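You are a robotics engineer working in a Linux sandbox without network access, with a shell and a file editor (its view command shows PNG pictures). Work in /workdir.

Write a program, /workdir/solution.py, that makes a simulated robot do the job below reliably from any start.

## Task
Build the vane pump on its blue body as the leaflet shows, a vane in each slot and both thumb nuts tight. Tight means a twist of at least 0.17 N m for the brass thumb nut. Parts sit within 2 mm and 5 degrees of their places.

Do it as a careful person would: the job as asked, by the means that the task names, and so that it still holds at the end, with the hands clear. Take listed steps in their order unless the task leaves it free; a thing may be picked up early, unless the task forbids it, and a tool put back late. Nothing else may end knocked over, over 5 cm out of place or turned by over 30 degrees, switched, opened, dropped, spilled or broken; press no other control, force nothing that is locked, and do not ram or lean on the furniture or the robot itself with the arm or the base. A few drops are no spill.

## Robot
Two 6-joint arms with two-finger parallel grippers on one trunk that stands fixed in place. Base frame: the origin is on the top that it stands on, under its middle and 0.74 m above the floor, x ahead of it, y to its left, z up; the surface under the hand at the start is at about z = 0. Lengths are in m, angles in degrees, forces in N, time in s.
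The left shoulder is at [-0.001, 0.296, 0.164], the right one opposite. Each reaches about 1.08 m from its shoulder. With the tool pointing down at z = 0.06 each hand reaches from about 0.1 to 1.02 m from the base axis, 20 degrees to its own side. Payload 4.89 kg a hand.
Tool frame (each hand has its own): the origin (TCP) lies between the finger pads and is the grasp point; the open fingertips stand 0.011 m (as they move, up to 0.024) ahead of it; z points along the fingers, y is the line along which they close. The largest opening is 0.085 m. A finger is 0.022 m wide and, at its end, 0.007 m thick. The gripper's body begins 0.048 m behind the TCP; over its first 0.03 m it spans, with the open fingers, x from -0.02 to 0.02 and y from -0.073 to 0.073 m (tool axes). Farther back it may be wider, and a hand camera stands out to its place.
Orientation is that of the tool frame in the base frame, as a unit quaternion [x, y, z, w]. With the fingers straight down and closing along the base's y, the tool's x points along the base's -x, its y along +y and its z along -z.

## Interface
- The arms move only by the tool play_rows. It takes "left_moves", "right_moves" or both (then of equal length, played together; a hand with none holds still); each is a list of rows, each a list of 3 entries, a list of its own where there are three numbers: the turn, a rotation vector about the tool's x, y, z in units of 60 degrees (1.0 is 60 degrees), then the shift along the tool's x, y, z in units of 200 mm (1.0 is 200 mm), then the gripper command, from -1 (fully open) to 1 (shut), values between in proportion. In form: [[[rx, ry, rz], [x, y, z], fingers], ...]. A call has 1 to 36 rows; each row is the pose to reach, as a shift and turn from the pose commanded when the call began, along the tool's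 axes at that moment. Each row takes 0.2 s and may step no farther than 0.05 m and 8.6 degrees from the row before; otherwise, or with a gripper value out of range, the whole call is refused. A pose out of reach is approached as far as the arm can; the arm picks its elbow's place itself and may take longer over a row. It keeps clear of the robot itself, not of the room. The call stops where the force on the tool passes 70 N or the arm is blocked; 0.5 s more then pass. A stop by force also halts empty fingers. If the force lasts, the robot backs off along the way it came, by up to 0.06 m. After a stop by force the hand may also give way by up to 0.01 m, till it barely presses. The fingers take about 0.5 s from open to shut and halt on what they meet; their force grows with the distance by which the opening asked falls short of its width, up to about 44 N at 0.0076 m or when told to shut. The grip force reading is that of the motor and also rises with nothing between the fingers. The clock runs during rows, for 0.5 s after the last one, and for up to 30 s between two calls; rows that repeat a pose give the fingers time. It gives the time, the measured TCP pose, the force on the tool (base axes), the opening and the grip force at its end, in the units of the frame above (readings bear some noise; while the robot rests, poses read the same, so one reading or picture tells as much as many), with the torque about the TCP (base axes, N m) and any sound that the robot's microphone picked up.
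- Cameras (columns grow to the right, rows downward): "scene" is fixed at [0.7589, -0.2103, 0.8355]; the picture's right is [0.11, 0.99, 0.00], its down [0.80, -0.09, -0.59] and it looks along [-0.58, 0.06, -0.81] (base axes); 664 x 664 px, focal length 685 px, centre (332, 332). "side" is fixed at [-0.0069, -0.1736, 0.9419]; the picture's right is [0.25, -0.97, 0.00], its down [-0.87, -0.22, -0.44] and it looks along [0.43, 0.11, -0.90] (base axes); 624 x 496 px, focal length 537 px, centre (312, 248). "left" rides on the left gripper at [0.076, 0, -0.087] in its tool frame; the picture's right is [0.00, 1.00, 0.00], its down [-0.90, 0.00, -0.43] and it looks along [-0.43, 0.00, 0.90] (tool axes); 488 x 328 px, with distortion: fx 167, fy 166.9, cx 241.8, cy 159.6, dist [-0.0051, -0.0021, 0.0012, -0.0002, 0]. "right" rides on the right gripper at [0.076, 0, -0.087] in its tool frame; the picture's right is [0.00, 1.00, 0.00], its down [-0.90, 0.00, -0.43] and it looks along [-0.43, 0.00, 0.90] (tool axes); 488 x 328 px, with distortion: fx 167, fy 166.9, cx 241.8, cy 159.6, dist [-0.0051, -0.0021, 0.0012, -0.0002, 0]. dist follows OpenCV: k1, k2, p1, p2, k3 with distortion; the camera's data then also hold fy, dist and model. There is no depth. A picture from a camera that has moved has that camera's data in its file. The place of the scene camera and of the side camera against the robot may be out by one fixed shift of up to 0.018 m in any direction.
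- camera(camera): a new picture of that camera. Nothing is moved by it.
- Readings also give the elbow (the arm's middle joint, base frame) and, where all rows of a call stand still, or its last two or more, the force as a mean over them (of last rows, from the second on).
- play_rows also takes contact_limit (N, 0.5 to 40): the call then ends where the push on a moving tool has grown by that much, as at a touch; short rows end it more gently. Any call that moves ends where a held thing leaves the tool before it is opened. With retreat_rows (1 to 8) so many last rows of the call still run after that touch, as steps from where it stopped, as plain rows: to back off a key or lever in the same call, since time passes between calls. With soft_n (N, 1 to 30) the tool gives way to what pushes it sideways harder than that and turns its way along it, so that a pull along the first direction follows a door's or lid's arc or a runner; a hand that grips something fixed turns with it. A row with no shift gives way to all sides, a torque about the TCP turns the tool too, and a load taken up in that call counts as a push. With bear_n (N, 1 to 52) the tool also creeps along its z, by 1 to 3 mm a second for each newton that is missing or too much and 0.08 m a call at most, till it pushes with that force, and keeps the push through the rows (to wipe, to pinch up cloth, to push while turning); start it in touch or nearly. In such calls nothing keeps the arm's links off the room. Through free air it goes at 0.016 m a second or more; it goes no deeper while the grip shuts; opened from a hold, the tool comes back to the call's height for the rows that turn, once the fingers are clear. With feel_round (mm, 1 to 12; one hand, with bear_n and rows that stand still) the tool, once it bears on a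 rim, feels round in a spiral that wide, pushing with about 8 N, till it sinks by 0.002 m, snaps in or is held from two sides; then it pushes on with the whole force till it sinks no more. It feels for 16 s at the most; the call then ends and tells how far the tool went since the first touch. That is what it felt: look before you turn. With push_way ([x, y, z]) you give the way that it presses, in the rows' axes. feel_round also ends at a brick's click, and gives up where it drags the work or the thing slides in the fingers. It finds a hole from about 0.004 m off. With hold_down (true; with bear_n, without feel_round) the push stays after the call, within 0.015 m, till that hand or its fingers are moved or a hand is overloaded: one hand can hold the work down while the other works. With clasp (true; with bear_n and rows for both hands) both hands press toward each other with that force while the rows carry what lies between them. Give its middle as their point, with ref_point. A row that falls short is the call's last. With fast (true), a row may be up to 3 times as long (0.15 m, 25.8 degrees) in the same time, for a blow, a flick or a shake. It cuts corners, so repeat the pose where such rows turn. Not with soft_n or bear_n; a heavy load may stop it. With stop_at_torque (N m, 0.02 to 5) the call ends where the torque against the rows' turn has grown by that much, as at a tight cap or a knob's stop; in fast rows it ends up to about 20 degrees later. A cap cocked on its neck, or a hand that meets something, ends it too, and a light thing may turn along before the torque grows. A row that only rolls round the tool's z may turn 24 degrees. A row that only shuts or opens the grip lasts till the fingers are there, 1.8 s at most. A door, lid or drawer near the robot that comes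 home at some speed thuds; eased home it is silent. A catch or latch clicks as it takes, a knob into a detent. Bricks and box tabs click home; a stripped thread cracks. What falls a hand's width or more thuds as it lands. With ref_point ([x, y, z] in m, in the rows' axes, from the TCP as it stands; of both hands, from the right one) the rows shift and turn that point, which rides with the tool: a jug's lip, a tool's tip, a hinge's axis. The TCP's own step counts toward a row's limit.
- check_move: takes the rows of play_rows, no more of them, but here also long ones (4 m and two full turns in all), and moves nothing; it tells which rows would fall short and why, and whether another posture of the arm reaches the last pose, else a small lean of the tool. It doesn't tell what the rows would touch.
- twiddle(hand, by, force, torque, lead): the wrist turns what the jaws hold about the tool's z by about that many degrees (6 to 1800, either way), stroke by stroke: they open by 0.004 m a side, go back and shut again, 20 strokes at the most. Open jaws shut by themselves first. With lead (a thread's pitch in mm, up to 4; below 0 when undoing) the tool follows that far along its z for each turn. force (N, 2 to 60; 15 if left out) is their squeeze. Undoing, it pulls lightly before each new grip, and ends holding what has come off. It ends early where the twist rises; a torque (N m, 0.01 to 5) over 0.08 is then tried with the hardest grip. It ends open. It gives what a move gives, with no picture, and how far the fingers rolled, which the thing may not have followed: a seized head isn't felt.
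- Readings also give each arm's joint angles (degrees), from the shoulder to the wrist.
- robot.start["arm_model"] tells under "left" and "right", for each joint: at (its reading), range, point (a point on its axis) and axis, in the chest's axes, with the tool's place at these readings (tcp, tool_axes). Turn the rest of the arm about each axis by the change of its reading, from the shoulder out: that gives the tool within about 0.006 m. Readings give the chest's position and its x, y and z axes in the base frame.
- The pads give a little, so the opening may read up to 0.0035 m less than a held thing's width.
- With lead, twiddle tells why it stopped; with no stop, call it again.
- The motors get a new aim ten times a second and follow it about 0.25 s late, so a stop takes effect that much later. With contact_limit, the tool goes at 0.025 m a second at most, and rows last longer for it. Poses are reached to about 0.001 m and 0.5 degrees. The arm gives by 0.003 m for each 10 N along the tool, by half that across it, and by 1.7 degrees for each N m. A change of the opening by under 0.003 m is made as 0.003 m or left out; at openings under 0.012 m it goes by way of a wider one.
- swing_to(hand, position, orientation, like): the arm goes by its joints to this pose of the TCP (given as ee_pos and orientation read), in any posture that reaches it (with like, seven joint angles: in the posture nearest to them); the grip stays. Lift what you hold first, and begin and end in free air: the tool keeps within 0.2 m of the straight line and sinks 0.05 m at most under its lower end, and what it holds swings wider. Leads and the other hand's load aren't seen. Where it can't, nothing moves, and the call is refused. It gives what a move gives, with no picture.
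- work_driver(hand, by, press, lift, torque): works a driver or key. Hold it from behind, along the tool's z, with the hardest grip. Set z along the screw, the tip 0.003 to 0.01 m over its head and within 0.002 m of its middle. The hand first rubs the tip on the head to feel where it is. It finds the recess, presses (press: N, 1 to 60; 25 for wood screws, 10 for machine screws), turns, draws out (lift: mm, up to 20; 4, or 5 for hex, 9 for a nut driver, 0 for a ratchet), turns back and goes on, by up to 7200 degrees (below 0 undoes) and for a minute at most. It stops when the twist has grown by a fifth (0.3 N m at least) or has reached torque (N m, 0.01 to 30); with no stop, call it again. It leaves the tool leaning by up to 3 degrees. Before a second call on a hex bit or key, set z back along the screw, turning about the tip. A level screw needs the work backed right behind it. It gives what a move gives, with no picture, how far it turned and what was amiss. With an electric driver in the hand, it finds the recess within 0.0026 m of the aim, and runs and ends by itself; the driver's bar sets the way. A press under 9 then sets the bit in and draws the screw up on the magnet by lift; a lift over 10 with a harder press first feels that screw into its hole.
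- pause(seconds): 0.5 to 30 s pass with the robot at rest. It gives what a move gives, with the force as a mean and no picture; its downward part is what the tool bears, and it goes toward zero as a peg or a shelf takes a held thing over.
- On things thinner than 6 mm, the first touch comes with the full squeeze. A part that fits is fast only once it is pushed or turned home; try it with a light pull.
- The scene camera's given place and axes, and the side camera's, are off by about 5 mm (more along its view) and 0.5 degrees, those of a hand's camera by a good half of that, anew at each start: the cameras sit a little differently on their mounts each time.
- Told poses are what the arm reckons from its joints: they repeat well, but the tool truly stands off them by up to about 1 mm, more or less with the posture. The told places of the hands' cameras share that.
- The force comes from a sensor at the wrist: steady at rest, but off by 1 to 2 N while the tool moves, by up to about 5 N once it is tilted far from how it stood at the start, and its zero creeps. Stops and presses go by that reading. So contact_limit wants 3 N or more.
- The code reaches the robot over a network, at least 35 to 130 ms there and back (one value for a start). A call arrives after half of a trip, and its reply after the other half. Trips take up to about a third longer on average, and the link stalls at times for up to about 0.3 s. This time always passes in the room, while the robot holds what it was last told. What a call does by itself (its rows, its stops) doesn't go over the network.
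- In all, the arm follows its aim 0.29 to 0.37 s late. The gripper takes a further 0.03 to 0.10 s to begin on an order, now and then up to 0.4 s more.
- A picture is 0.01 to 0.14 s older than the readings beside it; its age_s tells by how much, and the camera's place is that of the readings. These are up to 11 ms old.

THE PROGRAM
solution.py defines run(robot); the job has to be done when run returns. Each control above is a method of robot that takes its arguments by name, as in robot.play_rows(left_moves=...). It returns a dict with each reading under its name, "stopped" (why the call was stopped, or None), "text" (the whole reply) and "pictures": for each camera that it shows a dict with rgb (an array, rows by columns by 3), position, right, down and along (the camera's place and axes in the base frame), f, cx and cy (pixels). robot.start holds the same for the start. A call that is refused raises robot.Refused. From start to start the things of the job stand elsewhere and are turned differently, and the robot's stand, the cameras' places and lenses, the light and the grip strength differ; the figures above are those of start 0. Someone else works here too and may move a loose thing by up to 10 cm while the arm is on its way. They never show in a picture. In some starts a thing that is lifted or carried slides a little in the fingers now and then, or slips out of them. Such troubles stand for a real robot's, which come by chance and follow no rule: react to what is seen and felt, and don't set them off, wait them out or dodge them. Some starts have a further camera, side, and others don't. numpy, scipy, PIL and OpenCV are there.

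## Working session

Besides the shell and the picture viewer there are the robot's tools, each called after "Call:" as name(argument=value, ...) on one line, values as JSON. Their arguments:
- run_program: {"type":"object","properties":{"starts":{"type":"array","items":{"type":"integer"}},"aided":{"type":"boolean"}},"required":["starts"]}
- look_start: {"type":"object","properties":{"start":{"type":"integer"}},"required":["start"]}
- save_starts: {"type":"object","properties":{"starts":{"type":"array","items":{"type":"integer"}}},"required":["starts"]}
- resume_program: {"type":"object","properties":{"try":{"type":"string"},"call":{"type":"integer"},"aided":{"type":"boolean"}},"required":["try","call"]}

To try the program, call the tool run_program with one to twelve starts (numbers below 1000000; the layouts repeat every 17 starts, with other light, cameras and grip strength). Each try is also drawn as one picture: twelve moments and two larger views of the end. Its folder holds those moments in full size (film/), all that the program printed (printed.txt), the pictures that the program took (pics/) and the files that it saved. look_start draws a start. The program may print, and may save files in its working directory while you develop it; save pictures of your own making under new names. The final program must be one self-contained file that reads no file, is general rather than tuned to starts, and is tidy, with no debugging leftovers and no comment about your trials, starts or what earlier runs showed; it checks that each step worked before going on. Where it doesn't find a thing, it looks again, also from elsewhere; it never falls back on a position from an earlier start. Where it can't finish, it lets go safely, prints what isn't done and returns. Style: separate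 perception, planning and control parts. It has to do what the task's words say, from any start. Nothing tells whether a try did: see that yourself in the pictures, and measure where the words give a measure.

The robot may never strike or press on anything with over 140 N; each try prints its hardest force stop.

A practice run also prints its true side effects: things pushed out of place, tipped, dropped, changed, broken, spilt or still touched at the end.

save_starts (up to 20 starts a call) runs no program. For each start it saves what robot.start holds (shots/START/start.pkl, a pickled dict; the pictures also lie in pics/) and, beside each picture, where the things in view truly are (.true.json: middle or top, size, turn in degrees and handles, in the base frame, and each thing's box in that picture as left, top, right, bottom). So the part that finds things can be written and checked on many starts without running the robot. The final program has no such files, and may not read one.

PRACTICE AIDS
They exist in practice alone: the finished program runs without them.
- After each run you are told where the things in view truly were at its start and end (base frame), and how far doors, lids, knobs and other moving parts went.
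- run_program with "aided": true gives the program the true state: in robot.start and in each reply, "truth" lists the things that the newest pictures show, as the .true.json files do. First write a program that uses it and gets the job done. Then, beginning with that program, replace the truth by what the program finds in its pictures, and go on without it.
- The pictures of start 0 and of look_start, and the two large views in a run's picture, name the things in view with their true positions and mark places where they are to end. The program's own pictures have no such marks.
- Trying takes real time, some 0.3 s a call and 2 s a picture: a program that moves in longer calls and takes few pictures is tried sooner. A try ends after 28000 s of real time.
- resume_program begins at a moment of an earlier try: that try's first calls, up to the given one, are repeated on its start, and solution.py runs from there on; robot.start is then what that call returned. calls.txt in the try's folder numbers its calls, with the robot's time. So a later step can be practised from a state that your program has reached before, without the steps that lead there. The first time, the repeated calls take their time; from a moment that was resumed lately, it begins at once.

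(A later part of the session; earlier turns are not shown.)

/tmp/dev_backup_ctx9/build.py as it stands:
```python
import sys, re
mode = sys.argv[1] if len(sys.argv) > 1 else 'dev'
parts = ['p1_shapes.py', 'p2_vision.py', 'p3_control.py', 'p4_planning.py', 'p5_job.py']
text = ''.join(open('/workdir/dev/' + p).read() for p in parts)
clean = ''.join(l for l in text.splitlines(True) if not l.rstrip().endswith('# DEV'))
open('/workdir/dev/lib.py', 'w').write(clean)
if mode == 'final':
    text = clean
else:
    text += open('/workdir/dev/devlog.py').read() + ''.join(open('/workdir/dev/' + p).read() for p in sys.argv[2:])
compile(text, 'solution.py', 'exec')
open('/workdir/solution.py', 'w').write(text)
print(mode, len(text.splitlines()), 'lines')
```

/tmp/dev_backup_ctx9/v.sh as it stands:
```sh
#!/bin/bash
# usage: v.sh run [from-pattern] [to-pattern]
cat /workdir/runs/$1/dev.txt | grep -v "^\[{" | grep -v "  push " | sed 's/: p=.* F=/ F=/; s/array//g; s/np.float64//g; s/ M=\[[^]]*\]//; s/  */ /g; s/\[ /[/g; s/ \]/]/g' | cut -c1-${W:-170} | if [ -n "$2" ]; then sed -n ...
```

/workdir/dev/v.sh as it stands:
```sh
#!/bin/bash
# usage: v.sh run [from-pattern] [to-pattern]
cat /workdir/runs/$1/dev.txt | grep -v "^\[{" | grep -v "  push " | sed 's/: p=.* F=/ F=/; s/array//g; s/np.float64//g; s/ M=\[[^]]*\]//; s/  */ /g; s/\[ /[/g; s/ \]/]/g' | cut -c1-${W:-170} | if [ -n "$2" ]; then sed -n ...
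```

```bash
cd /workdir/dev && grep camera /workdir/runs/037_start53/calls.txt | cat -n | sed -n 144,152p; W=250 ./v.sh 037_start53 1 12; python build.py dev e10a.py; cat p3_control.py
```

```text
   144	844 1416.7 s camera
   145	848 1422.3 s camera
   146	850 1427.7 s camera
   147	853 1431.2 s camera
   148	858 1439.7 s camera
   149	876 1463.6 s camera
   150	880 1467.4 s camera
   151	882 1472.8 s camera
   152	885 1476.4 s camera
calibrated left 6 [289.52 154.83 0.] [-89.97 0. 0.] 0.76 [0.62 -0.5773 -1.2736 -0.0006 0.0007 -0.002]
kit [('[215.69 11.69 0.] [-94.12 0. 0.]', 0.66), ('[162.01 15.5 0.] [86.08 0. 0.]', 0.4)]
found rotor [(([242., 381.]), 0.87), (([252., -312.]), 0.35), (([346., -313.]), 0.34)]
found cover [(([393., 311.]), 0.79), (([46., 162.]), 0.31), (([457., 317.]), 0.28)]
found cam ring [(([58., 160.]), 0.79), (([88., 151.]), 0.29), (([96., 172.]), 0.28)]
found thumb nut [(([434., -52.]), 0.86), (([382., 196.]), 0.85), (([253., -241.]), 0.48)]
found thumb nut [(([382., 196.]), 0.85), (([253., -241.]), 0.48), (([344., -318.]), 0.4)]
calibrated right 6 [289.58 155.84 0.] [-89.99 0. 0.] 0.77 [1.0619 0.9959 -1.0326 0.0049 0.0057 -0.0061]
== dowel 1 
 plan right grasp [0. 0. 58.47] [150. -0. 0.] w 7.8 goal [332.42 171.44 26.] [-89.99 0. 0.] drop 0 leans 0 0
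 located 25 [215.58 11.75 0.] [-93.95 0. 0.] 0.68 458 T d=[0.2 -0.9 0.] yaw=-0 tilt=0
 located 26 [215.6 12.11 0.] [-93.89 0. 0.] 0.66 444 T d=[0.2 -1.3 0.] yaw=-0 tilt=0
 168.7 r shut F=[-0.4 0.4 0.6] w=8.1 g=31.7 
 in hand 27 T d=[-0.2 -1.2 -0.1] yaw=-0 tilt=0
DROPPED dowel 1 90
 175.7 r TROUBLE injected drop F=[-0.3 0.5 0.] w=0.0 g=24.2 
== dowel 1 recover
 178.5 r opened F=[-0.2 0.9 -0.2] w=24.0 g=0.1 
 stock [258. 57.] [28, 29, 30]
 holder [215.54 11.96 0.] [-93.94 0. 0.] 0.71
 check dowel [252. -39.] 0.77 87
 check shaft [255. 9.] 0.62 153
 check vane [211. 60.] 0.74 82
 check vane [208. 13.] 0.76 86
 check vane [204. -35.] 0.68 66
 check vane [173. 63.] 0.77 95
 check vane [170. 15.] 0.74 92
 slot dowel [258. 57.] 0.03 59
 last dowel [258. 57.] 0.03 59
 fits dowel [28, 29, 30] [([270, 60, 32], 28, 0.68, 115), ([268, 59, 32], 26, 0.48, 102), ([268, 60, 32], 26, 0.45, 102), ([271, 168, 44], 90, 0.33, 142)] T [([270, 59, 31], 33), ([253, -39, 29], 0)]
 fits dowel [31, 32, 33] [([269, 60, 33], 33, 0.63, 117), ([270, 60, 32], 29, 0.59, 107), ([266, 59, 26], 27, 0.39, 85), ([272, 60, 39], 14, 0.29, 88)] T [([270, 59, 31], 33), ([253, -39, 29], 0)]
 => [256.48 56.88 12.74] [-3.18 32.45 -8.41] 0.68 T d=[0.6 -0.7 -1.8] yaw=0 tilt=33
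 plan right grasp [0. 0. 58.47] [150. -0. 0.] w 7.8 goal [332.42 171.44 26.] [-89.99 0. 0.] drop 0 leans 0 0
 located 34 [215.41 11.67 0.] [-94.03 0. 0.] 0.74 399 T d=[1.1 0. 0.] yaw=0 tilt=0
 located 35 [215.89 11.91 0.] [-94.02 0. 0.] 0.72 362 T d=[0.6 -0.2 0.] yaw=0 tilt=0
 253.7 r shut F=[-0.1 0.9 0.4] w=8.1 g=32.3 
 in hand 36 T d=[0.4 -1.2 0.] yaw=-0 tilt=0
 in hand 37 T d=[0.5 -0.9 0.2] yaw=0 tilt=0
 before entry False [-0.32 0.14 15.79] [-0.13 -0.06 0.1]
 270.9 r inserted foot [-0.12 -0.06 11.49] [-0.13 -0.06 0.1] F=[0.2 -0.2 0.3] w=8.1 g=32.0 
 285.4 r opened F=[0.7 -0.1 -0.4] w=23.5 g=0.0 
 323.8 r pressed, proud -0.90 F=[1.2 0.8 0.5] w=0.0 g=21.8 
 inspected 38 [0.05 -0.02 0.] [0. 0. 0.] 0.56 25 T d=[0.6 -1.4 0.] yaw=-0 tilt=1
== dowel 2 
 plan right grasp [0. 0. 58.47] [-162.47 0. 0.] w 15.8 goal [259.15 56.98 5.] [-94.02 0. 0.] drop 0.0 leans 0 0
 stock [259. 57.] [39, 40, 41]
 holder [215.44 12.1 0.] [-93.93 0. 0.] 0.71
 check shaft [255. 9.] 0.58 153
 check vane [211. 61.] 0.7 82
 check vane [207. 13.] 0.75 86
 check vane [204. -35.] 0.69 66
 check vane [173. 63.] 0.75 96
 check vane [170. 15.] 0.76 89
 slot dowel [258. 57.] 0.63 59
== dowel 2 
 plan right grasp [0. 0. 58.47] [150. -0. 0.] w 7.8 goal [252.23 129.68 26.] [-89.99 0. 0.] drop 0 leans 0 0
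 located 42 [215.51 11.82 0.] [-93.93 0. 0.] 0.66 436 T d=[0.3 -1. 0.] yaw=-0 tilt=0
 located 43 [215.72 11.93 0.] [-93.87 0. 0.] 0.65 421 T d=[0.1 -1.1 0.] yaw=-0 tilt=0
 374.3 r shut F=[0.3 0.3 0.3] w=8.1 g=31.5 
 in hand 44 T d=[0.5 -1.3 -0.1] yaw=-0 tilt=1
DROPPED dowel 2 6
 381.7 r TROUBLE injected drop F=[0.5 0.3 0.3] w=0.0 g=26.2 
== dowel 2 recover
 384.6 r opened F=[0.7 0.9 0.] w=24.0 g=0.1 
 stock [260. 60.] [45, 46, 47]
 holder [215.44 12.09 0.] [-93.92 0. 0.] 0.71
 check shaft [255. 9.] 0.59 156
 check vane [211. 61.] 0.75 82
 check vane [207. 13.] 0.75 87
 check vane [173. 63.] 0.76 96
 check vane [170. 15.] 0.74 88
 slot dowel [258. 57.] 0.64 58
 plan right grasp [0. 0. 58.47] [150. -0. 0.] w 7.8 goal [252.23 129.68 26.] [-89.99 0. 0.] drop 0 leans 0 0
 located 48 [215.67 11.82 0.] [-93.88 0. 0.] 0.66 437 T d=[0.2 -1. 0.] yaw=-0 tilt=0
 located 49 [215.41 12.06 0.] [-93.83 0. 0.] 0.65 419 T d=[0.5 -1.3 0.] yaw=-0 tilt=0
 414.5 r shut F=[0.6 -0.4 0.6] w=8.1 g=31.9 
 in hand 50 T d=[0.4 -1.2 -0.2] yaw=-0 tilt=0
 in hand 51 T d=[0.6 -1.6 0.2] yaw=-0 tilt=0
 before entry False [-0.03 0.13 15.65] [0.12 0.02 -0.04]
 431.9 r inserted foot [-0.03 0.39 11.75] [0.12 -0.08 0.02] F=[0.1 -0.3 -0.4] w=8.1 g=31.6 
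 447.6 r opened F=[0.4 -0.2 0.3] w=23.5 g=0.0 
 484.6 r pressed, proud -0.78 F=[1.1 1. 1.2] w=0.0 g=21.8 
 inspected 52 [0.18 0.07 0.] [0. 0. 0.] 0.5 26 T d=[0.8 -1.7 0.] yaw=-0 tilt=1
== shaft 
 plan right grasp [0. 0. 100.5] [150. -0. 0.] w 12.0 goal [289.58 155.84 8.] [-89.99 0. 0.] drop 0 leans 0 0
 located 53 [215.68 11.75 0.] [-93.94 0. 0.] 0.75 426 T d=[0.4 -1. 0.] yaw=-0 tilt=0
 495.4 r shut F=[0.3 0.6 0.4] w=11.9 g=32.1 
 in hand 54 T d=[-0.1 -0.7 0.4] yaw=-0 tilt=0
DROPPED shaft 72
 502.4 r TROUBLE injected drop F=[0.9 -0.3 0.2] w=0.0 g=23.6 
== shaft recover
 505.2 r opened F=[0.9 -0.2 -0.1] w=28.1 g=0.1 
 stock [256. 10.] [55, 56, 57]
 holder [215.52 11.96 0.] [-93.98 0. 0.] 0.73
 check vane [211. 60.] 0.69 88
 check vane [208. 13.] 0.74 82
 check vane [204. -35.] 0.71 87
 check vane [173. 63.] 0.67 68
 check vane [170. 15.] 0.75 96
 check vane [166. -33.] 0.7 84
 slot shaft [256. 9.] 0.57 133
 plan right grasp [0. 0. 100.5] [150. -0. 0.] w 12.0 goal [289.58 155.84 8.] [-89.99 0. 0.] drop 0 leans 0 0
 located 58 [215.45 11.45 0.] [-94.05 0. 0.] 0.72 425 T d=[0.6 -0.6 0.] yaw=1 tilt=0
 544.9 r shut F=[0.5 0.3 0.6] w=11.9 g=32.2 
 in hand 59 T d=[0.5 -0.6 -0.] yaw=1 tilt=0
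 in hand 60 T d=[0.7 0.1 0.1] yaw=1 tilt=0
 before entry False [0.07 0.34 33.9] [0.15 -0.14 -0.15]
 559.5 r inserted foot [0.07 -0.06 0.] [0.15 -0.14 -0.15] F=[-0.2 0. 1.] w=11.9 g=31.9 ["stopped in row 14 (right hand): the force on the tool changed by as much as was asked; the commanded pose now lies on the row's line, as far along as the tool go
 560.5 r opened F=[-0.2 0.3 0.7] w=28.1 g=0.0 
 574.5 r pressed, proud -0.49 F=[0.1 1.7 0.8] w=0.0 g=25.9 
 inspected 61 [0.01 -0.07 0.] [0.19 0. 0.] 0.53 58 T d=[0.4 -0.8 0.] yaw=1 tilt=0
== cam ring 
 pinches {'left': 8, 'right': 8} spots 4
 plan right grasp [7.73 -2.07 25.15] [-15. 0. 0.] w 80.0 goal [360. -4.16 0.] [15. 0. 0.] drop 0.0 leans 0 0
 located 62 [58.5 159.72 0.] [45. 0. 0.] 0.77 447 T d=[0.4 -0.7 0.] yaw=-0 tilt=0
 located 63 [58.78 159.97 0.] [45. 0. 0.] 0.75 870 T d=[0.2 -0.9 0.] yaw=0 tilt=0
 590.5 r shut F=[-0.2 -0.6 0.6] w=79.9 g=31.7 
 606.3 r set down [0.15 0.14 0.09] [0.34 0.41 0.23] F=[-0.5 -1. -1.4] w=79.9 g=31.6 
 607.4 r opened F=[0.3 0.2 -0.4] w=85.3 g=0.0 
 stock [360. -4.] [64, 65, 66]
 holder [215.41 12.11 0.] [-93.97 0. 0.] 0.8
 check cam ring [360. -4.] 0.76 1350
 check thumb nut [434. -52.] 0.84 199
== cam ring 
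 plan right grasp [0. 0. 25.15] [-15. 0. 0.] w 80.0 goal [289.58 155.84 40.] [-89.99 0. 0.] drop 0 leans 0 0
 located 67 [360.49 -4.17 0.] [15.06 0. 0.] 0.81 444 T d=[1.2 -1.5 0.] yaw=-0 tilt=0
 located 68 [360.98 -4.14 0.] [15.09 0. 0.] 0.74 862 T d=[0.7 -1.5 0.] yaw=-0 tilt=0
 638.4 r shut F=[-0.1 1.6 -0.1] w=79.9 g=32.0 
 in hand 69 [0.24 0.09 0.] [-0.02 0. 0.] 0.71 350 T d=[-0.1 -1. -0.] yaw=-0 tilt=0
 in hand 70 [-0.02 -0.07 0.44] [-0.02 0.48 -0.] 0.79 345 T d=[0.8 -0.8 0.1] yaw=-0 tilt=0
 before entry False [-0. -0.25 48.09] [0.27 0.34 -0.26]
 654.0 r inserted foot [0.54 -0.06 0.69] [0.27 0.23 -0.03] F=[0.4 -0.5 -4.1] w=79.7 g=31.4 ["stopped in row 19 (right hand): the force on the tool changed by as much as was asked; the commanded pose now lies on the row's line, as far along as the too
 655.1 r opened F=[0.7 0.7 0.4] w=85.3 g=0.1 
 677.2 r pressed, proud -0.40 F=[0.5 0.5 0.9] w=0.0 g=23.5 
 inspected 71 [0.12 0.19 0.] [-0.08 0. 0.] 0.68 365 T d=[0.7 -0.8 0.] yaw=-0 tilt=0
 plan right grasp [0. 0. 38.53] [90. -0. 0.] w 53.4 goal [289.58 155.84 40.] [-29.99 0. 0.] drop 10 leans 0 0
 located 72 [242.69 382.61 0.] [3.54 0. 0.] 0.88 233 T d=[0.3 -0.6 0.] yaw=0 tilt=0
 located 73 [242.67 382.86 0.] [3.47 0. 0.] 0.84 453 T d=[0.3 -0.9 0.] yaw=1 tilt=0
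 693.4 r shut F=[-0.1 0.2 -0.2] w=53.7 g=32.1 
 in hand 74 [0.18 0.11 0.] [-0. 0. 0.] 0.86 189 T d=[0.2 -0.7 -0.3] yaw=1 tilt=0
DROPPED rotor 72
 700.2 r TROUBLE injected drop F=[0.3 0.7 0.1] w=0.0 g=24.3 
== rotor recover
 703.2 r opened F=[0.4 0.6 0.1] w=69.1 g=0.1 
 stock [243. 383.] [75, 76, 77]
 last rotor [244. 380.] 0.86 702
 plan right grasp [0. 0. 38.53] [90. -0. 0.] w 53.4 goal [289.58 155.84 40.] [-29.99 0. 0.] drop 10 leans 0 0
 located 78 [244.79 379.95 0.] [6.13 0. 0.] 0.89 233 T d=[0.2 0.1 0.] yaw=-0 tilt=0
 located 79 [244.79 379.95 0.] [6.15 0. 0.] 0.47 453 T d=[70.2 -20.9 0.] yaw=2 tilt=0
 732.2 r shut F=[-0.8 -0.7 -0.3] w=0.0 g=25.9 
 732.2 r TROUBLE the rotor isn't between the fingers F=[-0.8 -0.7 -0.3] w=0.0 g=25.9 
== rotor recover
 733.5 r opened F=[-0.9 -0.5 0.1] w=69.1 g=0.0 
 stock [245. 380.] [80, 81, 82]
 last rotor [245. 379.] 0.01 702
 fits rotor [80, 81, 82] [([314, 359, 13], 0, 0.88, 683), ([314, 359, 13], 0, 0.84, 683), ([239, 204, 34], 90, 0.5, 255), ([316, 353, 26], 90, 0.21, 486)] T [([315, 359, 13], 0)]
 fits rotor [83, 84, 85] [([314, 359, 13], 0, 0.86, 689), ([315, 359, 13], 0, 0.86, 685), ([315, 359, 13], 0, 0.8, 688), ([315, 359, 13], 0, 0.8, 688)] T [([315, 359, 13], 0)]
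 => [314.48 359.34 0.02] [8.43 0.06 -0.15] 0.88 T d=[0.5 -0.4 -0.] yaw=-0 tilt=0
 plan right grasp [0. 0. 38.53] [30. -0. 0.] w 53.4 goal [289.58 155.84 40.] [30.01 0. 0.] drop 10 leans 0 0
 located 86 [314.22 359.06 0.02] [8.29 0.06 -0.15] 0.88 233 T d=[0.8 -0.1 -0.] yaw=-0 tilt=0
 located 87 [314.36 359.16 0.02] [8.49 0.06 -0.15] 0.83 454 T d=[0.6 -0.2 -0.] yaw=-0 tilt=0
 804.9 r shut F=[-0.5 0.1 0.6] w=53.7 g=32.5 
 in hand 88 [-0.19 0.02 -0.] [-0.03 0. 0.] 0.77 190 T d=[0.5 -1.2 0.2] yaw=-0 tilt=0
 in hand 89 [-0.39 0.09 0.69] [-0.2 -0.44 0.01] 0.79 190 T d=[0.2 -1.1 -0.2] yaw=0 tilt=0
 before entry False [1.02 -0.39 66.16] [-0.17 -0.27 0.25]
 818.2 r inserted foot [0.53 -0.22 10.66] [-0.17 -0.27 0.25] F=[0.3 -0.5 -2.9] w=53.7 g=31.8 
 819.3 r opened F=[0.2 -0.5 0.2] w=69.1 g=0.0 
 835.9 r pressed, proud -0.17 F=[-0.4 -0.7 0.1] w=0.0 g=25.5 
 inspected 90 [0.2 0.08 0.] [0.05 0. 0.] 0.83 180 T d=[0.4 -0.8 0.] yaw=-0 tilt=0
== vane 1 
 plan right grasp [0. 0. 40.41] [180. -0. 0.] w 4.9 goal [289.58 135.64 40.] [-89.99 0. 0.] drop 12 leans 0 0
 located 91 [215.47 11.79 0.] [-94.03 0. 0.] 0.7 380 T d=[0.1 -0.2 0.] yaw=0 tilt=0
 located 92 [215.85 12.18 0.] [-94. 0. 0.] 0.66 368 T d=[-0.2 -0.6 0.] yaw=-0 tilt=0
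 851.5 r shut F=[-0.1 0.2 0.8] w=4.9 g=29.2 
 in hand 93 T d=[-0.2 -0.5 -0.1] yaw=-0 tilt=1
DROPPED vane 1 96
 859.1 r TROUBLE injected drop F=[0.3 0.5 -0.2] w=0.0 g=25.7 
== vane 1 recover
 861.9 r opened F=[-0.2 0.2 -0.1] w=16.7 g=0.2 
 stock [213. 64.] [94, 95, 96]
 holder [215.27 11.29 0.] [-94.01 0. 0.] 0.72
 check vane [207. 12.] 0.66 85
 check vane [204. -36.] 0.61 98
 check vane [173. 62.] 0.73 79
 check vane [169. 15.] 0.64 87
 check vane [166. -33.] 0.59 75
 slot vane [210. 62.] 0.23 83
 last vane [210. 62.] 0.23 81
 fits vane [94, 95, 96] [([199, 66, 21], 90, 0.79, 132), ([199, 66, 20], 91, 0.64, 98), ([194, 69, 27], 0, 0.38, 109), ([244, 144, 20], 0, 0.32, 96)] T [([200, 66, 21], 90)]
 fits vane [97, 98, 99] [([199, 66, 22], 90, 0.77, 132), ([199, 66, 22], 90, 0.77, 132), ([199, 66, 21], 90, 0.77, 121), ([199, 66, 21], 90, 0.75, 121)] T [([200, 66, 21], 90)]
 => [188.09 72.61 22.3] [-130.76 -88.67 -80.62] 0.79 T d=[0.8 0.2 -1.4] yaw=-42 tilt=90
 plan left grasp [0. 0. 40.41] [0. -0. 0.] w 4.9 goal [289.53 134.63 40.] [-89.97 0. 0.] drop 12 leans 0 0
 located 100 [215.47 11.31 0.] [-94.03 0. 0.] 0.74 340 T d=[0.5 0.1 0.] yaw=0 tilt=0
 located 101 [215.32 10.68 0.] [-94.07 0. 0.] 0.69 291 T d=[0.7 0.7 0.] yaw=0 tilt=0
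 975.8 l shut F=[0. 1. 0.2] w=4.9 g=29.3 
 in hand 102 T d=[0.7 0.8 0.4] yaw=0 tilt=1
 in hand 103 T d=[0.7 0.1 -0.2] yaw=0 tilt=1
 before entry False [-0. -0.17 27.82] [-0.03 0.17 0.08]
 987.8 l inserted foot [-0. 0.33 11.72] [-0.03 0.17 0.08] F=[0.2 0.1 0.] w=4.9 g=29.4 
 988.9 l opened F=[0.2 0. 0.] w=16.7 g=0.1 
 1008.2 l pressed, proud -1.43 F=[-0.1 0.7 0.7] w=0.0 g=26.0 
 inspected 104 [-0.16 -0.29 0.] [0.06 0. 0.] 0.67 22 T d=[0.5 -1.6 0.] yaw=-0 tilt=0
== vane 2 
 plan left grasp [0. 0. 40.41] [0. -0. 0.] w 4.9 goal [307.02 144.74 40.] [-29.97 0. 0.] drop 12 leans 0 0
 located 105 [215.56 11.14 0.] [-93.9 0. 0.] 0.77 328 T d=[0.7 0.2 0.] yaw=-0 tilt=0
 located 106 [215.26 10.68 0.] [-93.95 0. 0.] 0.7 319 T d=[1. 0.7 0.] yaw=-0 tilt=0
 1024.6 l shut F=[0.4 0.3 0.1] w=5.1 g=29.7 
 in hand 107 T d=[0.7 0.7 -0.2] yaw=-1 tilt=1
 in hand 108 T d=[0.3 0.8 -0.5] yaw=-0 tilt=1
 before entry False [0.04 -0.42 28.32] [0.31 0.5 0.05]
 1037.6 l inserted foot [-0.35 0.05 11.72] [0.31 0.5 0.05] F=[0.7 0.5 -0.2] w=4.9 g=29.3 
 1038.8 l opened F=[0.5 0.5 0.] w=16.7 g=0.1 
 1055.0 l pressed, proud -1.18 F=[-0.1 1.1 0.] w=0.0 g=26.6 
 inspected 109 [-0.01 -0.01 0.] [-0.02 0. 0.] 0.26 7 T d=[5. -2.7 0.] yaw=1 tilt=0
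== vane 3 
 pinches {'left': 49, 'right': 47} spots 8
 plan left grasp [8. 0. 35.41] [0. 0. 0.] w 4.9 goal [160. 114.83 0.] [-60. 0. 0.] drop 0.0 leans 0 0
 located 110 [215.4 11.49 0.] [-94.02 0. 0.] 0.79 293 T d=[0.1 -0.6 0.] yaw=0 tilt=0
 located 111 [215.44 10.86 0.] [-94.05 0. 0.] 0.78 224 T d=[0.1 0. 0.] yaw=0 tilt=0
 1076.5 l shut F=[0. 0.5 0.5] w=4.9 g=29.2 
DROPPED vane 3 7
 1083.6 l TROUBLE injected drop F=[0.1 0.2 -0.2] w=0.0 g=23.1 
== vane 3 recover
 1086.4 l opened F=[0. 0.4 -0.2] w=16.7 g=0.0 
 stock [174. 59.] [112, 113, 114]
 holder [215.55 11.07 0.] [-93.97 0. 0.] 0.73
 check vane [188. 73.] 0.65 134
 check vane [170. 14.] 0.67 84
 check vane [166. -34.] 0.65 96
 slot vane [212. 61.] 0.06 84
 slot vane [207. 13.] 0.05 87
 slot vane [204. -40.] 0.05 99
 slot vane [174. 63.] 0.68 78
 pinches {'left': 49, 'right': 47} spots 8
 plan left grasp [0. 0. 35.47] [90. 0. 0.] w 14.8 goal [160. 114.83 0.] [-150. 0. 0.] drop 0.0 leans 0 0
 located 115 [215.17 11.21 0.] [-94.18 0. 0.] 0.78 254 T d=[1.2 0.6 0.] yaw=0 tilt=0
 located 116 [215.25 11.24 0.] [-94.06 0. 0.] 0.74 218 T d=[1.2 0.6 0.] yaw=0 tilt=0
 1119.6 l shut F=[0.7 0.5 0.3] w=14.3 g=31.9 
 1134.9 l set down [-0.38 -0.33 -0.02] [0.41 0.14 -0.21] F=[-0.4 0.3 0.5] w=14.3 g=31.8 
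 1136.0 l opened F=[-0.6 0.1 0.] w=26.5 g=0.1 
 stock [160. 115.] [117, 118, 119]
 holder [215.42 11.23 0.] [-93.96 0. 0.] 0.75
 check vane [188. 73.] 0.63 149
 check vane [160. 115.] 0.73 109
 check vane [170. 14.] 0.7 99
== vane 3 
 plan left grasp [0. 0. 40.41] [180. -0. 0.] w 4.9 goal [307.01 164.94 40.] [-149.97 0. 0.] drop 12 leans 0 0
< truncated lines 257-358 >
...-0.2] w=20.8 g=31.8 ["stopped in row 5 (right hand): the force on the tool changed by as much as was asked; the commanded pose now lies on the row's line, as far along as the tool got
 1729.5 r screwed F=[0.1 0.2 -0.9] w=32.4 g=0.0 ['fingers rolled: 202.0', 'strokes: 4', 'stopped: the twist at the wrist rose to the torque asked for']
 1734.0 r tried 0.30 F=[-0.1 -0.8 0.6] w=21.3 g=32.3 
 1735.1 r opened F=[-0.5 -0.2 -0.1] w=37.3 g=0.1 
 1749.4 r pressed, proud -0.19 F=[0.6 0.3 0.3] w=0.0 g=23.3 
 inspected 164 [0.35 -0.05 0.] [-0. 0. 0.] 0.79 64 T d=[0.8 -1. 0.6] yaw=-0 tilt=0
== thumb nut 2 
 plan right grasp [0. 0. 33.28] [0. -0. 0.] w 21.4 goal [273.98 198.69 75.] [60.01 0. 0.] drop 0 leans 0 0
 located 165 [382.07 196.05 0.] [0. 0. 0.] 0.76 65 T d=[0.9 -1.1 0.6] yaw=0 tilt=0
 located 166 [382.79 196.14 0.] [0. 0. 0.] 0.77 132 T d=[0.2 -1.1 0.6] yaw=0 tilt=0
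 1765.2 r shut F=[-0.7 -0.1 -0.1] w=21.6 g=31.9 
 in hand 167 [-0.01 0.01 -0.] [0. 0. -0.] 0.94 42 T d=[0.1 -0.9 0.3] yaw=0 tilt=0
 in hand 168 [0.2 -0.02 -0.65] [0. 0.6 0.04] 0.62 42 T d=[0.6 -1.2 -0.3] yaw=0 tilt=0
 before entry False [0.15 0.19 12.76] [-0.28 0.64 0.2]
 1776.3 r inserted foot [0.41 -0.2 7.86] [-0.29 0.55 0.14] F=[-0.5 -0.5 0.4] w=21.6 g=31.7 ["stopped in row 5 (right hand): the force on the tool changed by as much as was asked; the commanded pose now lies on the row's line, as far along as the tool
 1927.5 r screwed F=[-0.1 -0.4 -0.1] w=31.6 g=0.0 ['fingers rolled: 38.0', 'strokes: 2', 'stopped: the twist at the wrist rose to the torque asked for']
 1932.0 r tried 0.22 F=[-1.1 0. 0.] w=21.9 g=31.8 
 1933.1 r opened F=[-0.2 0.4 -0.5] w=37.5 g=0.1 
 1948.4 r pressed, proud -0.24 F=[-0.3 0.5 0.8] w=0.0 g=26.0 
 inspected 169 [0.26 -0.05 0.] [-0. 0. 0.] 0.82 64 T d=[0. -0.7 0.6] yaw=-0 tilt=0
dev 2303 lines


# ====================================================================================== CONTROL

DOWN = pose(pitch=180)
FULL_OPENING = 85.0
WRIST_OFFSET, WRIST_LENGTH, WRIST_LINK, WRIST_RADIUS, LOWEST_WRIST = 133.3, 242.0, 99.7, 55.0, 156.0
LEAFLET_FOOT, LEAFLET_SLOPE, MAST_RADIUS = 445.0, 0.5, 65.0
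PARKED_HEADING, SWING_RADIUS, SWING_HEIGHT = 160.0, 470.0, 420.0
ROWS_PER_MOVE = 21
PUSH_STEP, SAG_PER_NEWTON, GIVE_PER_NEWTON = 1.5, 0.06, 0.15


class Trouble(Exception):
    """A move didn't go as planned."""


class OutOfReach(Trouble):
    """The arm didn't get to where it was sent."""


def tool_pose(x, y, z, yaw):
    """The fingers straight down, with the camera looking along yaw."""
    return pose(x, y, z, yaw) @ DOWN


def tool_yaw(tool):
    return float(np.degrees(np.arctan2(-tool[0, 1], tool[1, 1])))


def lean_of(tool):
    return 180 - tilt_of(tool)


def keeps_off_leaflet(points):
    """Whether these points stay before the nearest place that the leaflet's sloping stand may have."""
    return (points[:, 0] - LEAFLET_SLOPE * points[:, 2]).max() < LEAFLET_FOOT


class Hand:
    """One arm with its gripper and camera. Its poses are in the frame in which its camera's places are told.

    tool is where the hand stands and aim is where it was sent; the two differ a little at every stop.
    """

    def __init__(self, robot, side):
        self.robot, self.side = robot, side
        self.base = np.array(robot.start["arm_model"][side]["point"][0][:2]) * 1000
        self.outward = 1 if side == "left" else -1
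        self.mount = Mount()
        self.asked_opening = FULL_OPENING
        self.offsets = []
        self.parked = False
        self.note(robot.start)
        self.aim = self.look().tool

    def note(self, reply):
        self.reply, self.view = reply, None
        self.told = np.eye(4)
        self.told[:3, :3] = Rotation.from_quat(reply[self.side + "_orientation"]).as_matrix()
        self.told[:3, 3] = np.array(reply[self.side + "_ee_pos"]) * 1000
        self.opening = reply[self.side + "_opening"] * 1000
        self.force = np.array(reply[self.side + "_wrist_force"])
        self.moment = np.array(reply[self.side + "_moment"])
        return reply["stopped"] if "stopped" in reply else None

    @property
    def tool(self):
        return self.view.tool if self.view else shifted(self.told, *np.mean(self.offsets, 0))

    def look(self):
        self.view = View(self.robot.camera(camera=self.side)["pictures"][self.side], self.mount, self.opening)
        self.offsets = self.offsets[-7:] + [place_of(self.view.tool) - place_of(self.told)]
        return self.view

    def follow(self, sent):
        """Keeps the aim where the hand was sent, unless the hand has ended somewhere else."""
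        miss, turn = place_of(self.tool) - place_of(sent), turn_of(self.tool @ inverse(sent))
        across, down = (0.25 if length(part) < 1.3 else 1.0 for part in (miss[:2], miss[2]))
        self.aim = shifted(sent, *(miss * [across, across, down]))
        if length(turn) > 0.9:
            self.aim[:3, :3] = self.tool[:3, :3]

    def unturned(self, tool, point):
        """The pose that puts a point of the hand where tool would, sparing the wrist a turn that is too small to make."""
        if length(turn_of(tool @ inverse(self.tool))) > 1.0:
            return tool
        return shifted(self.aim, *(transform(tool, point) - self.tool[:3, :3] @ point - place_of(self.aim)))

    def wrist(self, tool):
        """Where the wrist is at this pose, seen from the arm's base."""
        return transform(tool, [0, 0, -WRIST_LENGTH])[:2] - self.base

    def heading(self, tool):
        """Where the arm points at this pose."""
        away = self.wrist(tool)
        aside = np.arcsin(min(1.0, WRIST_OFFSET / max(length(away), 1.0)))
        return float(np.degrees(np.arctan2(away[1], away[0]) + self.outward * aside))

    def twist(self, tool):
        """About how far the last joint is from its middle at this pose."""
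        return wrapped(tool_yaw(tool) - self.heading(tool))

    def upright(self, x, y, z):
        """The fingers straight down at this place, with the last joint in its middle."""
        return tool_pose(x, y, z, self.heading(tool_pose(x, y, z, 0)))

    def is_at_ease(self, spot):
        """Whether the hand has room to move all round this spot."""
        return 270 < length(spot - self.base) < 790 and self.heading(tool_pose(*spot, 0, 0)) * self.outward > -56

    def between(self, start, end, step, turn_step):
        """Poses from start to end: round the arm's base where it's in the way, turning as the last joint allows."""
        swing = self.twist(end) - self.twist(start) + self.heading(end) - self.heading(start)
        rest = turn_of(inverse(start) @ pose(yaw=-swing) @ end)
        first, last = (complex(*(frame[:2, 3] - self.base)) for frame in (start, end))
        shares = np.linspace(0, 1, 41)
        track = first + shares * (last - first)
        if abs(track).min() < min(abs(first), abs(last), 320) - 5:
            track = (np.interp(shares, (0, 1), np.abs([first, last]))
                     * np.exp(1j * np.interp(shares, (0, 1), np.angle([first, last]))))
        rise = end[2, 3] - start[2, 3]
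        span = np.hypot(abs(np.diff(track)).max() * 40, rise)
        count = int(max(1, np.ceil(span / step), np.ceil((abs(swing) + length(rest)) / turn_step)))
        poses = []
        for share in np.arange(1, count + 1) / count:
            frame = twisted(pose(yaw=share * swing) @ start, np.r_[0, 0, 0, np.radians(rest * share)])
            spot = np.interp(share, shares, track)
            frame[:3, 3] = self.base[0] + spot.real, self.base[1] + spot.imag, start[2, 3] + share * rise
            poses.append(frame)
        return poses

    def way(self, stations, step, turn_step):
        starts = [self.aim] + list(stations)
        return [frame for start, end in zip(starts, stations) for frame in self.between(start, end, step, turn_step)]

    def rows(self, poses):
        back, turn, rows = inverse(self.aim), np.zeros(3), []
        fingers = float(np.clip(1 - 2 * self.asked_opening / FULL_OPENING, -1, 1))
        for frame in poses:
            short = turn_of(back @ frame)
            ways_round = [short + laps * 360 * short / max(length(short), 1e-9) for laps in (0, -1, 1)]
            turn = ways_round[int(np.argmin([length(other - turn) for other in ways_round]))]
            rows.append([(turn / 60).round(7).tolist(), (place_of(back @ frame) / 200).round(7).tolist(), fingers])
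        return {self.side + "_moves": rows}

    def keeps_off_room(self, tool):
        """Whether a leaning hand and its wrist stay off the bench, the leaflet's stand and the mast on the trunk."""
        if lean_of(tool) < 18:
            return True
        wrist = transform(tool, [0, 0, -WRIST_LENGTH])
        outward = tool[:2, 2] @ polar(1.0, self.heading(tool))
        sinking = WRIST_LINK * max(outward, 0.0) / np.hypot(outward, tool[2, 2])
        points = np.vstack([transform(tool, gripper_shape(40)[0]), wrist + [WRIST_RADIUS, 0, 0]])
        return (wrist[2] - sinking > LOWEST_WRIST and transform(tool, CAMERA_HOUSING)[:, 2].min() > 15
                and length(wrist[:2]) > MAST_RADIUS + WRIST_RADIUS and keeps_off_leaflet(points)
                and np.linalg.norm(points[:, :2], axis=1).min() > MAST_RADIUS)

    def may_reach(self, tool):
        """A quick look at whether a pose lies within the arm's ring and the last joint's range, and before the mast."""
        behind_mast = tool[0, 3] < MAST_RADIUS and abs(tool[1, 3]) < 220
        return (225 < length(self.wrist(tool)) < 915 and abs(self.twist(tool)) < 168
                and not behind_mast and self.keeps_off_room(tool))

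    def reaches(self, *stations):
        """Whether the arm can go through these poses without meeting the robot or a joint's end."""
        if not (all(map(self.may_reach, stations)) and all(map(self.keeps_off_room, self.way(stations, 60, 20)))):
            return False
        try:
            reply = self.robot.check_move(**self.rows(self.way(stations, 150, 60)))
        except self.robot.Refused:
            return False
        return "fall short" not in reply["text"]

    def play(self, poses, **options):
        """Plays one call; returns why it stopped early, or None."""
        try:
            stopped = self.note(self.robot.play_rows(**self.rows(poses), **options))
        except self.robot.Refused as refusal:
            raise Trouble(f"a move of the {self.side} arm was refused: {refusal}") from refusal
        self.follow(poses[-1])
        if stopped and "left the tool" in stopped:
            raise Trouble("the part slipped from the fingers")
        return stopped

    def settle(self):
        self.play([self.aim] * 5)

    def move(self, *stations, step=40.0):
        """Goes through free air by way of these poses."""
        poses = self.way(stations, step, 7.5)
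        poses.append(poses[-1])
        for first in range(0, len(poses), ROWS_PER_MOVE):
            if first and length(place_of(self.aim) - place_of(poses[first])) > 48:
                raise OutOfReach(f"the {self.side} arm fell behind on its way")
            stopped = self.play(poses[first:first + ROWS_PER_MOVE])
            if stopped:
                raise Trouble(f"the {self.side} arm was {stopped}")
        if length(place_of(self.tool) - place_of(stations[-1])) > 15:
            raise OutOfReach(f"the {self.side} arm fell short of its aim")

    def travel(self, target, height):
        """Goes up to the height, across, and down to the target."""
        self.move(at_height(self.aim, max(height, self.aim[2, 3])), at_height(target, max(height, target[2, 3])), target)

    def rise(self, by, step=15.0):
        if by > 0.5:
            self.move(shifted(self.aim, z=by), step=step)

    def rise_to(self, height, step=30.0):
        self.rise(height - self.aim[2, 3], step)

    def feel(self, *stations, limit=5.0, step=4.0):
        """Goes slowly by way of these poses; returns whether a touch ended the way."""
        poses = self.way(stations, step, 4.0)
        poses.append(poses[-1])
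        return any(self.play(poses[first:first + 36], contact_limit=limit) for first in range(0, len(poses), 36))

    def push(self, target, force):
        """Goes straight down to the target, or till the push reaches this force, and then eases off.

        A loaded arm creeps outward, so each step steers against that. Returns how far the hand stayed above the target.
        """
        origin, rest, trim = self.aim, self.force, np.zeros(2)
        outward = polar(SAG_PER_NEWTON, self.heading(origin))
        for count in range(1, 40):
            load, miss = self.force - rest, place_of(self.tool) - place_of(target)
            if miss[2] < PUSH_STEP / 3 or load[2] >= force:
                break
            trim -= 0.5 * (miss[:2] - GIVE_PER_NEWTON * load[:2])
            sent = shifted(origin, *(trim - outward * max(load[2], 0)), -PUSH_STEP * count)
            if self.play([sent] * 2):
                break
            self.aim = sent
            say(self, f"      push {count} miss {(place_of(self.tool) - place_of(target)).round(2)}")  # DEV
        left = self.tool[2, 3] - target[2, 3]
        self.play([shifted(origin, *(trim / 2), self.tool[2, 3] - origin[2, 3])] * 3)
        return left

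    def bear(self, force, seconds=2.0, **options):
        """Lets the arm push down by itself with this force, then eases off without lifting."""
        downward = (-self.aim[2, :3]).round(5).tolist()
        self.play([self.aim] * round(seconds / 0.2), bear_n=force, push_way=downward, **options)
        say(self, f"    bearing {force}")  # DEV
        self.play([self.aim] * 6, bear_n=1, push_way=downward)

    def set_opening(self, width):
        if min(width, FULL_OPENING) != self.asked_opening:
            self.asked_opening = min(width, FULL_OPENING)
            self.play([self.aim])

    def screw(self, angle, pitch, torque):
        """Turns what stands between the fingers clockwise; returns why that ended early, or None."""
        stopped = self.note(self.robot.twiddle(hand=self.side, by=angle, lead=pitch, torque=torque))
        self.asked_opening = self.opening
        self.follow(self.aim)
        return stopped

    def swung(self, heading):
        """The pose high up with the arm pointing this far to its own side."""
        yaw = heading * self.outward
        spot = self.base + polar(SWING_RADIUS, yaw) + polar(WRIST_OFFSET, yaw - 90 * self.outward)
        return tool_pose(*spot, SWING_HEIGHT, yaw)

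    def park(self):
        """Swings the arm back, so that its shoulder leaves room for the other hand."""
        if not self.parked:
            heading = max(0.0, self.heading(self.aim) * self.outward)
            self.move(at_height(self.aim, max(self.aim[2, 3], 190)), self.swung(heading), self.swung(PARKED_HEADING))
            self.parked = True

    def unpark(self):
        if self.parked:
            self.parked = False
            self.move(self.swung(0))
```

Call:
resume_program(try="037_start53", call=876, aided=true)

```text
start 53: the program ran to its end; ended at 1602 s after 86 calls; force stops 0; side effects: none; picture: runs/038_start53/film.png
truly, at the start (base frame, m): pump dowel middle [0.259, 0.056, 0.029], turned 176.0 degrees; pump dowel middle [0.253, -0.039, 0.029], turned 176.0 degrees; hex drive shaft middle [0.256, 0.008, 0.053], turned -94.0 degrees; slotted rotor middle [0.243, 0.382, 0.013], turned -116.0 degrees; carbon vane middle [0.173, 0.062, 0.018], turned -94.0 degrees; carbon vane middle [0.17, 0.014, 0.018], turned -94.0 degrees; carbon vane middle [0.167, -0.034, 0.018], turned -94.0 degrees; carbon vane middle [0.211, 0.06, 0.018], turned -94.0 degrees; carbon vane middle [0.208, 0.012, 0.018], turned -94.0 degrees; carbon vane middle [0.205, -0.036, 0.018], turned -94.0 degrees; black cam ring middle [0.057, 0.161, 0.013], turned 45.0 degrees; pump cover middle [0.395, 0.309, 0.013], turned -149.0 degrees; brass thumb nut middle [0.383, 0.195, 0.011], turned -46.0 degrees; brass thumb nut middle [0.434, -0.053, 0.011], turned -8.0 degrees; vane holder middle [0.216, 0.011, 0.007], turned -94.0 degrees; vane pump leaflet middle [0.61, 0.197, 0.133], turned -84.0 degrees
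truly, at the end (base frame, m): pump dowel middle [0.253, 0.129, 0.05], turned 175.0 degrees; pump dowel middle [0.333, 0.17, 0.05], turned -180.0 degrees; hex drive shaft middle [0.29, 0.155, 0.056], turned 179.0 degrees; slotted rotor middle [0.29, 0.155, 0.053], turned 175.0 degrees; carbon vane middle [0.299, 0.135, 0.053], turned 111.0 degrees; carbon vane middle [0.312, 0.153, 0.053], turned 171.0 degrees; carbon vane middle [0.302, 0.172, 0.053], turned 52.0 degrees; carbon vane middle [0.281, 0.175, 0.053], turned 111.0 degrees; carbon vane middle [0.27, 0.157, 0.053], turned 172.0 degrees; carbon vane middle [0.278, 0.138, 0.053], turned -129.0 degrees; black cam ring middle [0.293, 0.155, 0.053], turned -90.0 degrees; pump cover middle [0.395, 0.309, 0.013], turned -149.0 degrees; brass thumb nut middle [0.383, 0.195, 0.011], turned -46.0 degrees; brass thumb nut middle [0.434, -0.053, 0.011], turned -8.0 degrees; vane holder middle [0.216, 0.011, 0.007], turned -94.0 degrees; vane pump leaflet middle [0.61, 0.197, 0.133], turned -84.0 degrees
vanes: the rotor doesn't turn freely.
vanes: the rotor doesn't turn freely.
vanes: the rotor doesn't turn freely.
fitted
```

```bash
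cd /workdir/dev && cat v.sh; W=330 ./v.sh 038_start53 | cut -c1-330 | head -50; cat devlog.py; sed -n 1,140p p1_shapes.py | head -5
```

```text
#!/bin/bash
# usage: v.sh run [from-pattern] [to-pattern]
cat /workdir/runs/$1/dev.txt | grep -v "^\[{" | grep -v "  push " | sed 's/: p=.* F=/ F=/; s/array//g; s/np.float64//g; s/ M=\[[^]]*\]//; s/  */ /g; s/\[ /[/g; s/ \]/]/g' | cut -c1-${W:-170} | if [ -n "$2" ]; then sed -n "/$2/,/${3:-zzzz}/p"; else cat; fi
cal [289.44 154.56 0.] [-90.19 0. 0.] 0.5817005663410365
cal [289.54 155.65 0.] [-89.98 0. 0.] 0.5843536520152762
 rotor 14 [(-0.1, 0.84), (-0.1, 0.83), (-0.3, 0.83), (-15.0, 0.46), (-15.9, 0.44)] 127 T d=[0.5 -0.6 0.] yaw=-0 tilt=0 shaft 30.0 r=[(20.6, 53), (20.0, 53), (19.7, 53), (20.6, 53), (22.0, 53), (25.6, 53)]
 1558.0 r stroke 80.0 F=[-0.5 -0.2 0.1] w=11.9 g=20.5 
 rotor 15 [(3.4, 0.8), (3.5, 0.8), (3.6, 0.8), (3.3, 0.8), (18.2, 0.53)] 120 T d=[0.5 -0.6 0.] yaw=4 tilt=0 shaft 38.0 r=[(21.1, 53), (20.1, 53), (20.2, 53), (21.0, 53), (23.7, 53), (26.1, 53)]
 rotor 16 [(4.2, 0.84), (4.1, 0.84), (4.0, 0.84), (4.0, 0.83), (19.7, 0.46)] 175 T d=[0.5 -0.6 0.] yaw=4 tilt=0 shaft 38.0 r=[(21.1, 53), (20.1, 53), (20.2, 53), (21.0, 53), (23.7, 53), (26.1, 53)]
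 rotor 17 [(3.9, 0.84), (3.7, 0.84), (3.7, 0.83), (3.8, 0.83), (18.3, 0.45)] 121 T d=[0.5 -0.6 0.] yaw=4 tilt=0 shaft 38.0 r=[(21.1, 53), (20.1, 53), (20.2, 53), (21.0, 53), (23.7, 53), (26.1, 53)]
 1573.2 r stroke 80.0 F=[-0.2 -0.9 0.6] w=11.9 g=21.3 
 rotor 18 [(9.1, 0.84), (9.2, 0.84), (9.3, 0.84), (9.4, 0.84), (24.4, 0.52)] 117 T d=[0.5 -0.6 0.] yaw=10 tilt=0 shaft 44.0 r=[(20.2, 53), (20.6, 53), (20.2, 53), (22.5, 53), (25.6, 53), (22.4, 53)]
 rotor 19 [(9.7, 0.84), (9.8, 0.83), (10.0, 0.83), (9.9, 0.83), (-5.7, 0.46)] 174 T d=[0.5 -0.6 0.] yaw=10 tilt=0 shaft 44.0 r=[(20.2, 53), (20.6, 53), (20.2, 53), (22.5, 53), (25.6, 53), (22.4, 53)]
 rotor 20 [(9.4, 0.8), (9.5, 0.8), (9.6, 0.8), (9.7, 0.79), (-11.7, 0.45)] 119 T d=[0.5 -0.6 0.] yaw=10 tilt=0 shaft 44.0 r=[(20.2, 53), (20.6, 53), (20.2, 53), (22.5, 53), (25.6, 53), (22.4, 53)]
 1588.4 r stroke 80.0 F=[0.1 -0.2 -0.5] w=11.9 g=20.7 
 rotor 21 [(19.5, 0.79), (19.4, 0.79), (19.4, 0.79), (-25.8, 0.48), (-25.2, 0.47)] 112 T- 
 1597.1 r stroke 80.0 F=[-0.2 -0.7 0.] w=11.9 g=20.7 
 rotor 22 [(24.2, 0.82), (24.3, 0.82), (24.1, 0.82), (-20.9, 0.53), (-20.1, 0.52)] 114 T d=[0.5 -0.6 0.] yaw=25 tilt=0 shaft 59.0 r=[(21.9, 53), (22.1, 53), (20.8, 53), (21.9, 53), (20.1, 53), (20.8, 53)]
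 rotor 23 [(24.6, 0.86), (24.6, 0.86), (24.5, 0.85), (9.1, 0.47), (-20.8, 0.47)] 174 T d=[0.5 -0.6 0.] yaw=25 tilt=0 shaft 59.0 r=[(21.9, 53), (22.1, 53), (20.8, 53), (21.9, 53), (20.1, 53), (20.8, 53)]


# ---- development only
import pickle, time as _time, traceback
LOG = []
TRUTH = [None]
_note = Hand.note
def _logged_note(self, reply):
    self.last_text = reply.get("text", "")
    return _note(self, reply)
Hand.note = _logged_note
def log_picture(side, r, opening, mount):
    pic = dict(r["pictures"][side])
    pic["rgb"] = cv2.imencode(".png", pic["rgb"])[1]
    LOG.append(dict(side=side, pic=pic, opening=opening, mount=None if mount is None else mount.error.copy(),
                    calibrated=mount is not None and mount.calibrated, truth=r.get("truth"), notes=[], time=r.get("time_s")))
    TRUTH[0] = r.get("truth")
class _Spy:
    def __init__(self, robot):
        self._robot, self.hands = robot, {}
    def __getattr__(self, name):
        return getattr(self._robot, name)
    def camera(self, camera):
        r = self._robot.camera(camera=camera)
        hand = self.hands.get(camera)
        log_picture(camera, r, hand.opening if hand else None, hand.mount if hand else None)
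        return r
_init = Hand.__init__
def _logged_init(self, robot, side):
    robot.hands[side] = self
    _init(self, robot, side)
Hand.__init__ = _logged_init
_vinit = View.__init__
def _logged_vinit(self, *a, **k):
    _vinit(self, *a, **k)
    self.index = len(LOG) - 1
View.__init__ = _logged_vinit
DEV = open("dev.txt", "w")
def dev(*a):
    print(*a, file=DEV, flush=True)
def say(hand, what):
    r = hand.reply
    extra = [l for l in r.get("text", "").split("\n") if not l.startswith(("left_", "right_", "chest", "time", "left joints", "right joints"))]
    dev(f"{r['time_s']:7.1f} {hand.side[0]} {what}: p={place_of(hand.tool).round(2)} yaw={tool_yaw(hand.tool):.2f} F={hand.force} M={hand.moment} w={hand.opening:.1f} g={r[hand.side + '_finger_force']}", [e[:200] for e in extra] or "")
def show(frame):
    return f"{place_of(frame).round(2)} {Rotation.from_matrix(frame[:3,:3]).as_euler('ZYX', degrees=True).round(2)}"
def save_log():
    pickle.dump(LOG, open("log.pkl", "wb"))
np.set_printoptions(suppress=True, linewidth=200)
NAMES = {"dowel": "pump dowel", "shaft": "hex drive shaft", "cam ring": "black cam ring", "rotor": "slotted rotor", "vane": "carbon vane", "cover": "pump cover", "thumb nut": "brass thumb nut"}
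def true_note(kind, place):
    things = [t for t in TRUTH[0] or [] if t["name"] == NAMES[kind.name]]
    if not things: return "T-"
    mid = transform(place, [0, 2.75 if kind.name in ("cam ring", "cover") else 0, kind.solid.height / 2])
    t = min(things, key=lambda t: length(np.array(t["centre"]) * 1000 - mid))
    return f"T d={(np.array(t['centre']) * 1000 - mid).round(1)} yaw={wrapped(t['yaw'] - yaw_of(place), kind.symmetry or 1):.0f} tilt={t['tilt']}"
def true_all(kind):
    return "T " + str([(np.round(np.array(t["centre"]) * 1000).astype(int).tolist(), t["tilt"]) for t in TRUTH[0] or [] if t["name"] == NAMES[kind.name] and (t["tilt"] > 2 or kind is not VANES)])
def true_vanes():
    T = TRUTH[0] or []
    c = [t for t in T if t["name"] == "hex drive shaft"]
    if not c: return ""
    c = c[0]
    return f"shaft {c['yaw'] % 60} r=" + str([(round(1000 * length(np.subtract(t["centre"], c["centre"])[:2]), 1), round(t["centre"][2] * 1000)) for t in T if t["name"] == "carbon vane"])
"""Builds the vane pump: dowels, shaft, cam ring, rotor, vanes, cover and thumb nuts, in the leaflet's order.

Lengths are in mm and angles in degrees; poses are 4 x 4 matrices in the base frame.
The parts are GEOMETRY (shapes), PERCEPTION (pictures to poses), CONTROL (the hands),
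PLANNING (grasps, ways and the choice of hand) and THE JOB (the steps with their checks).
```

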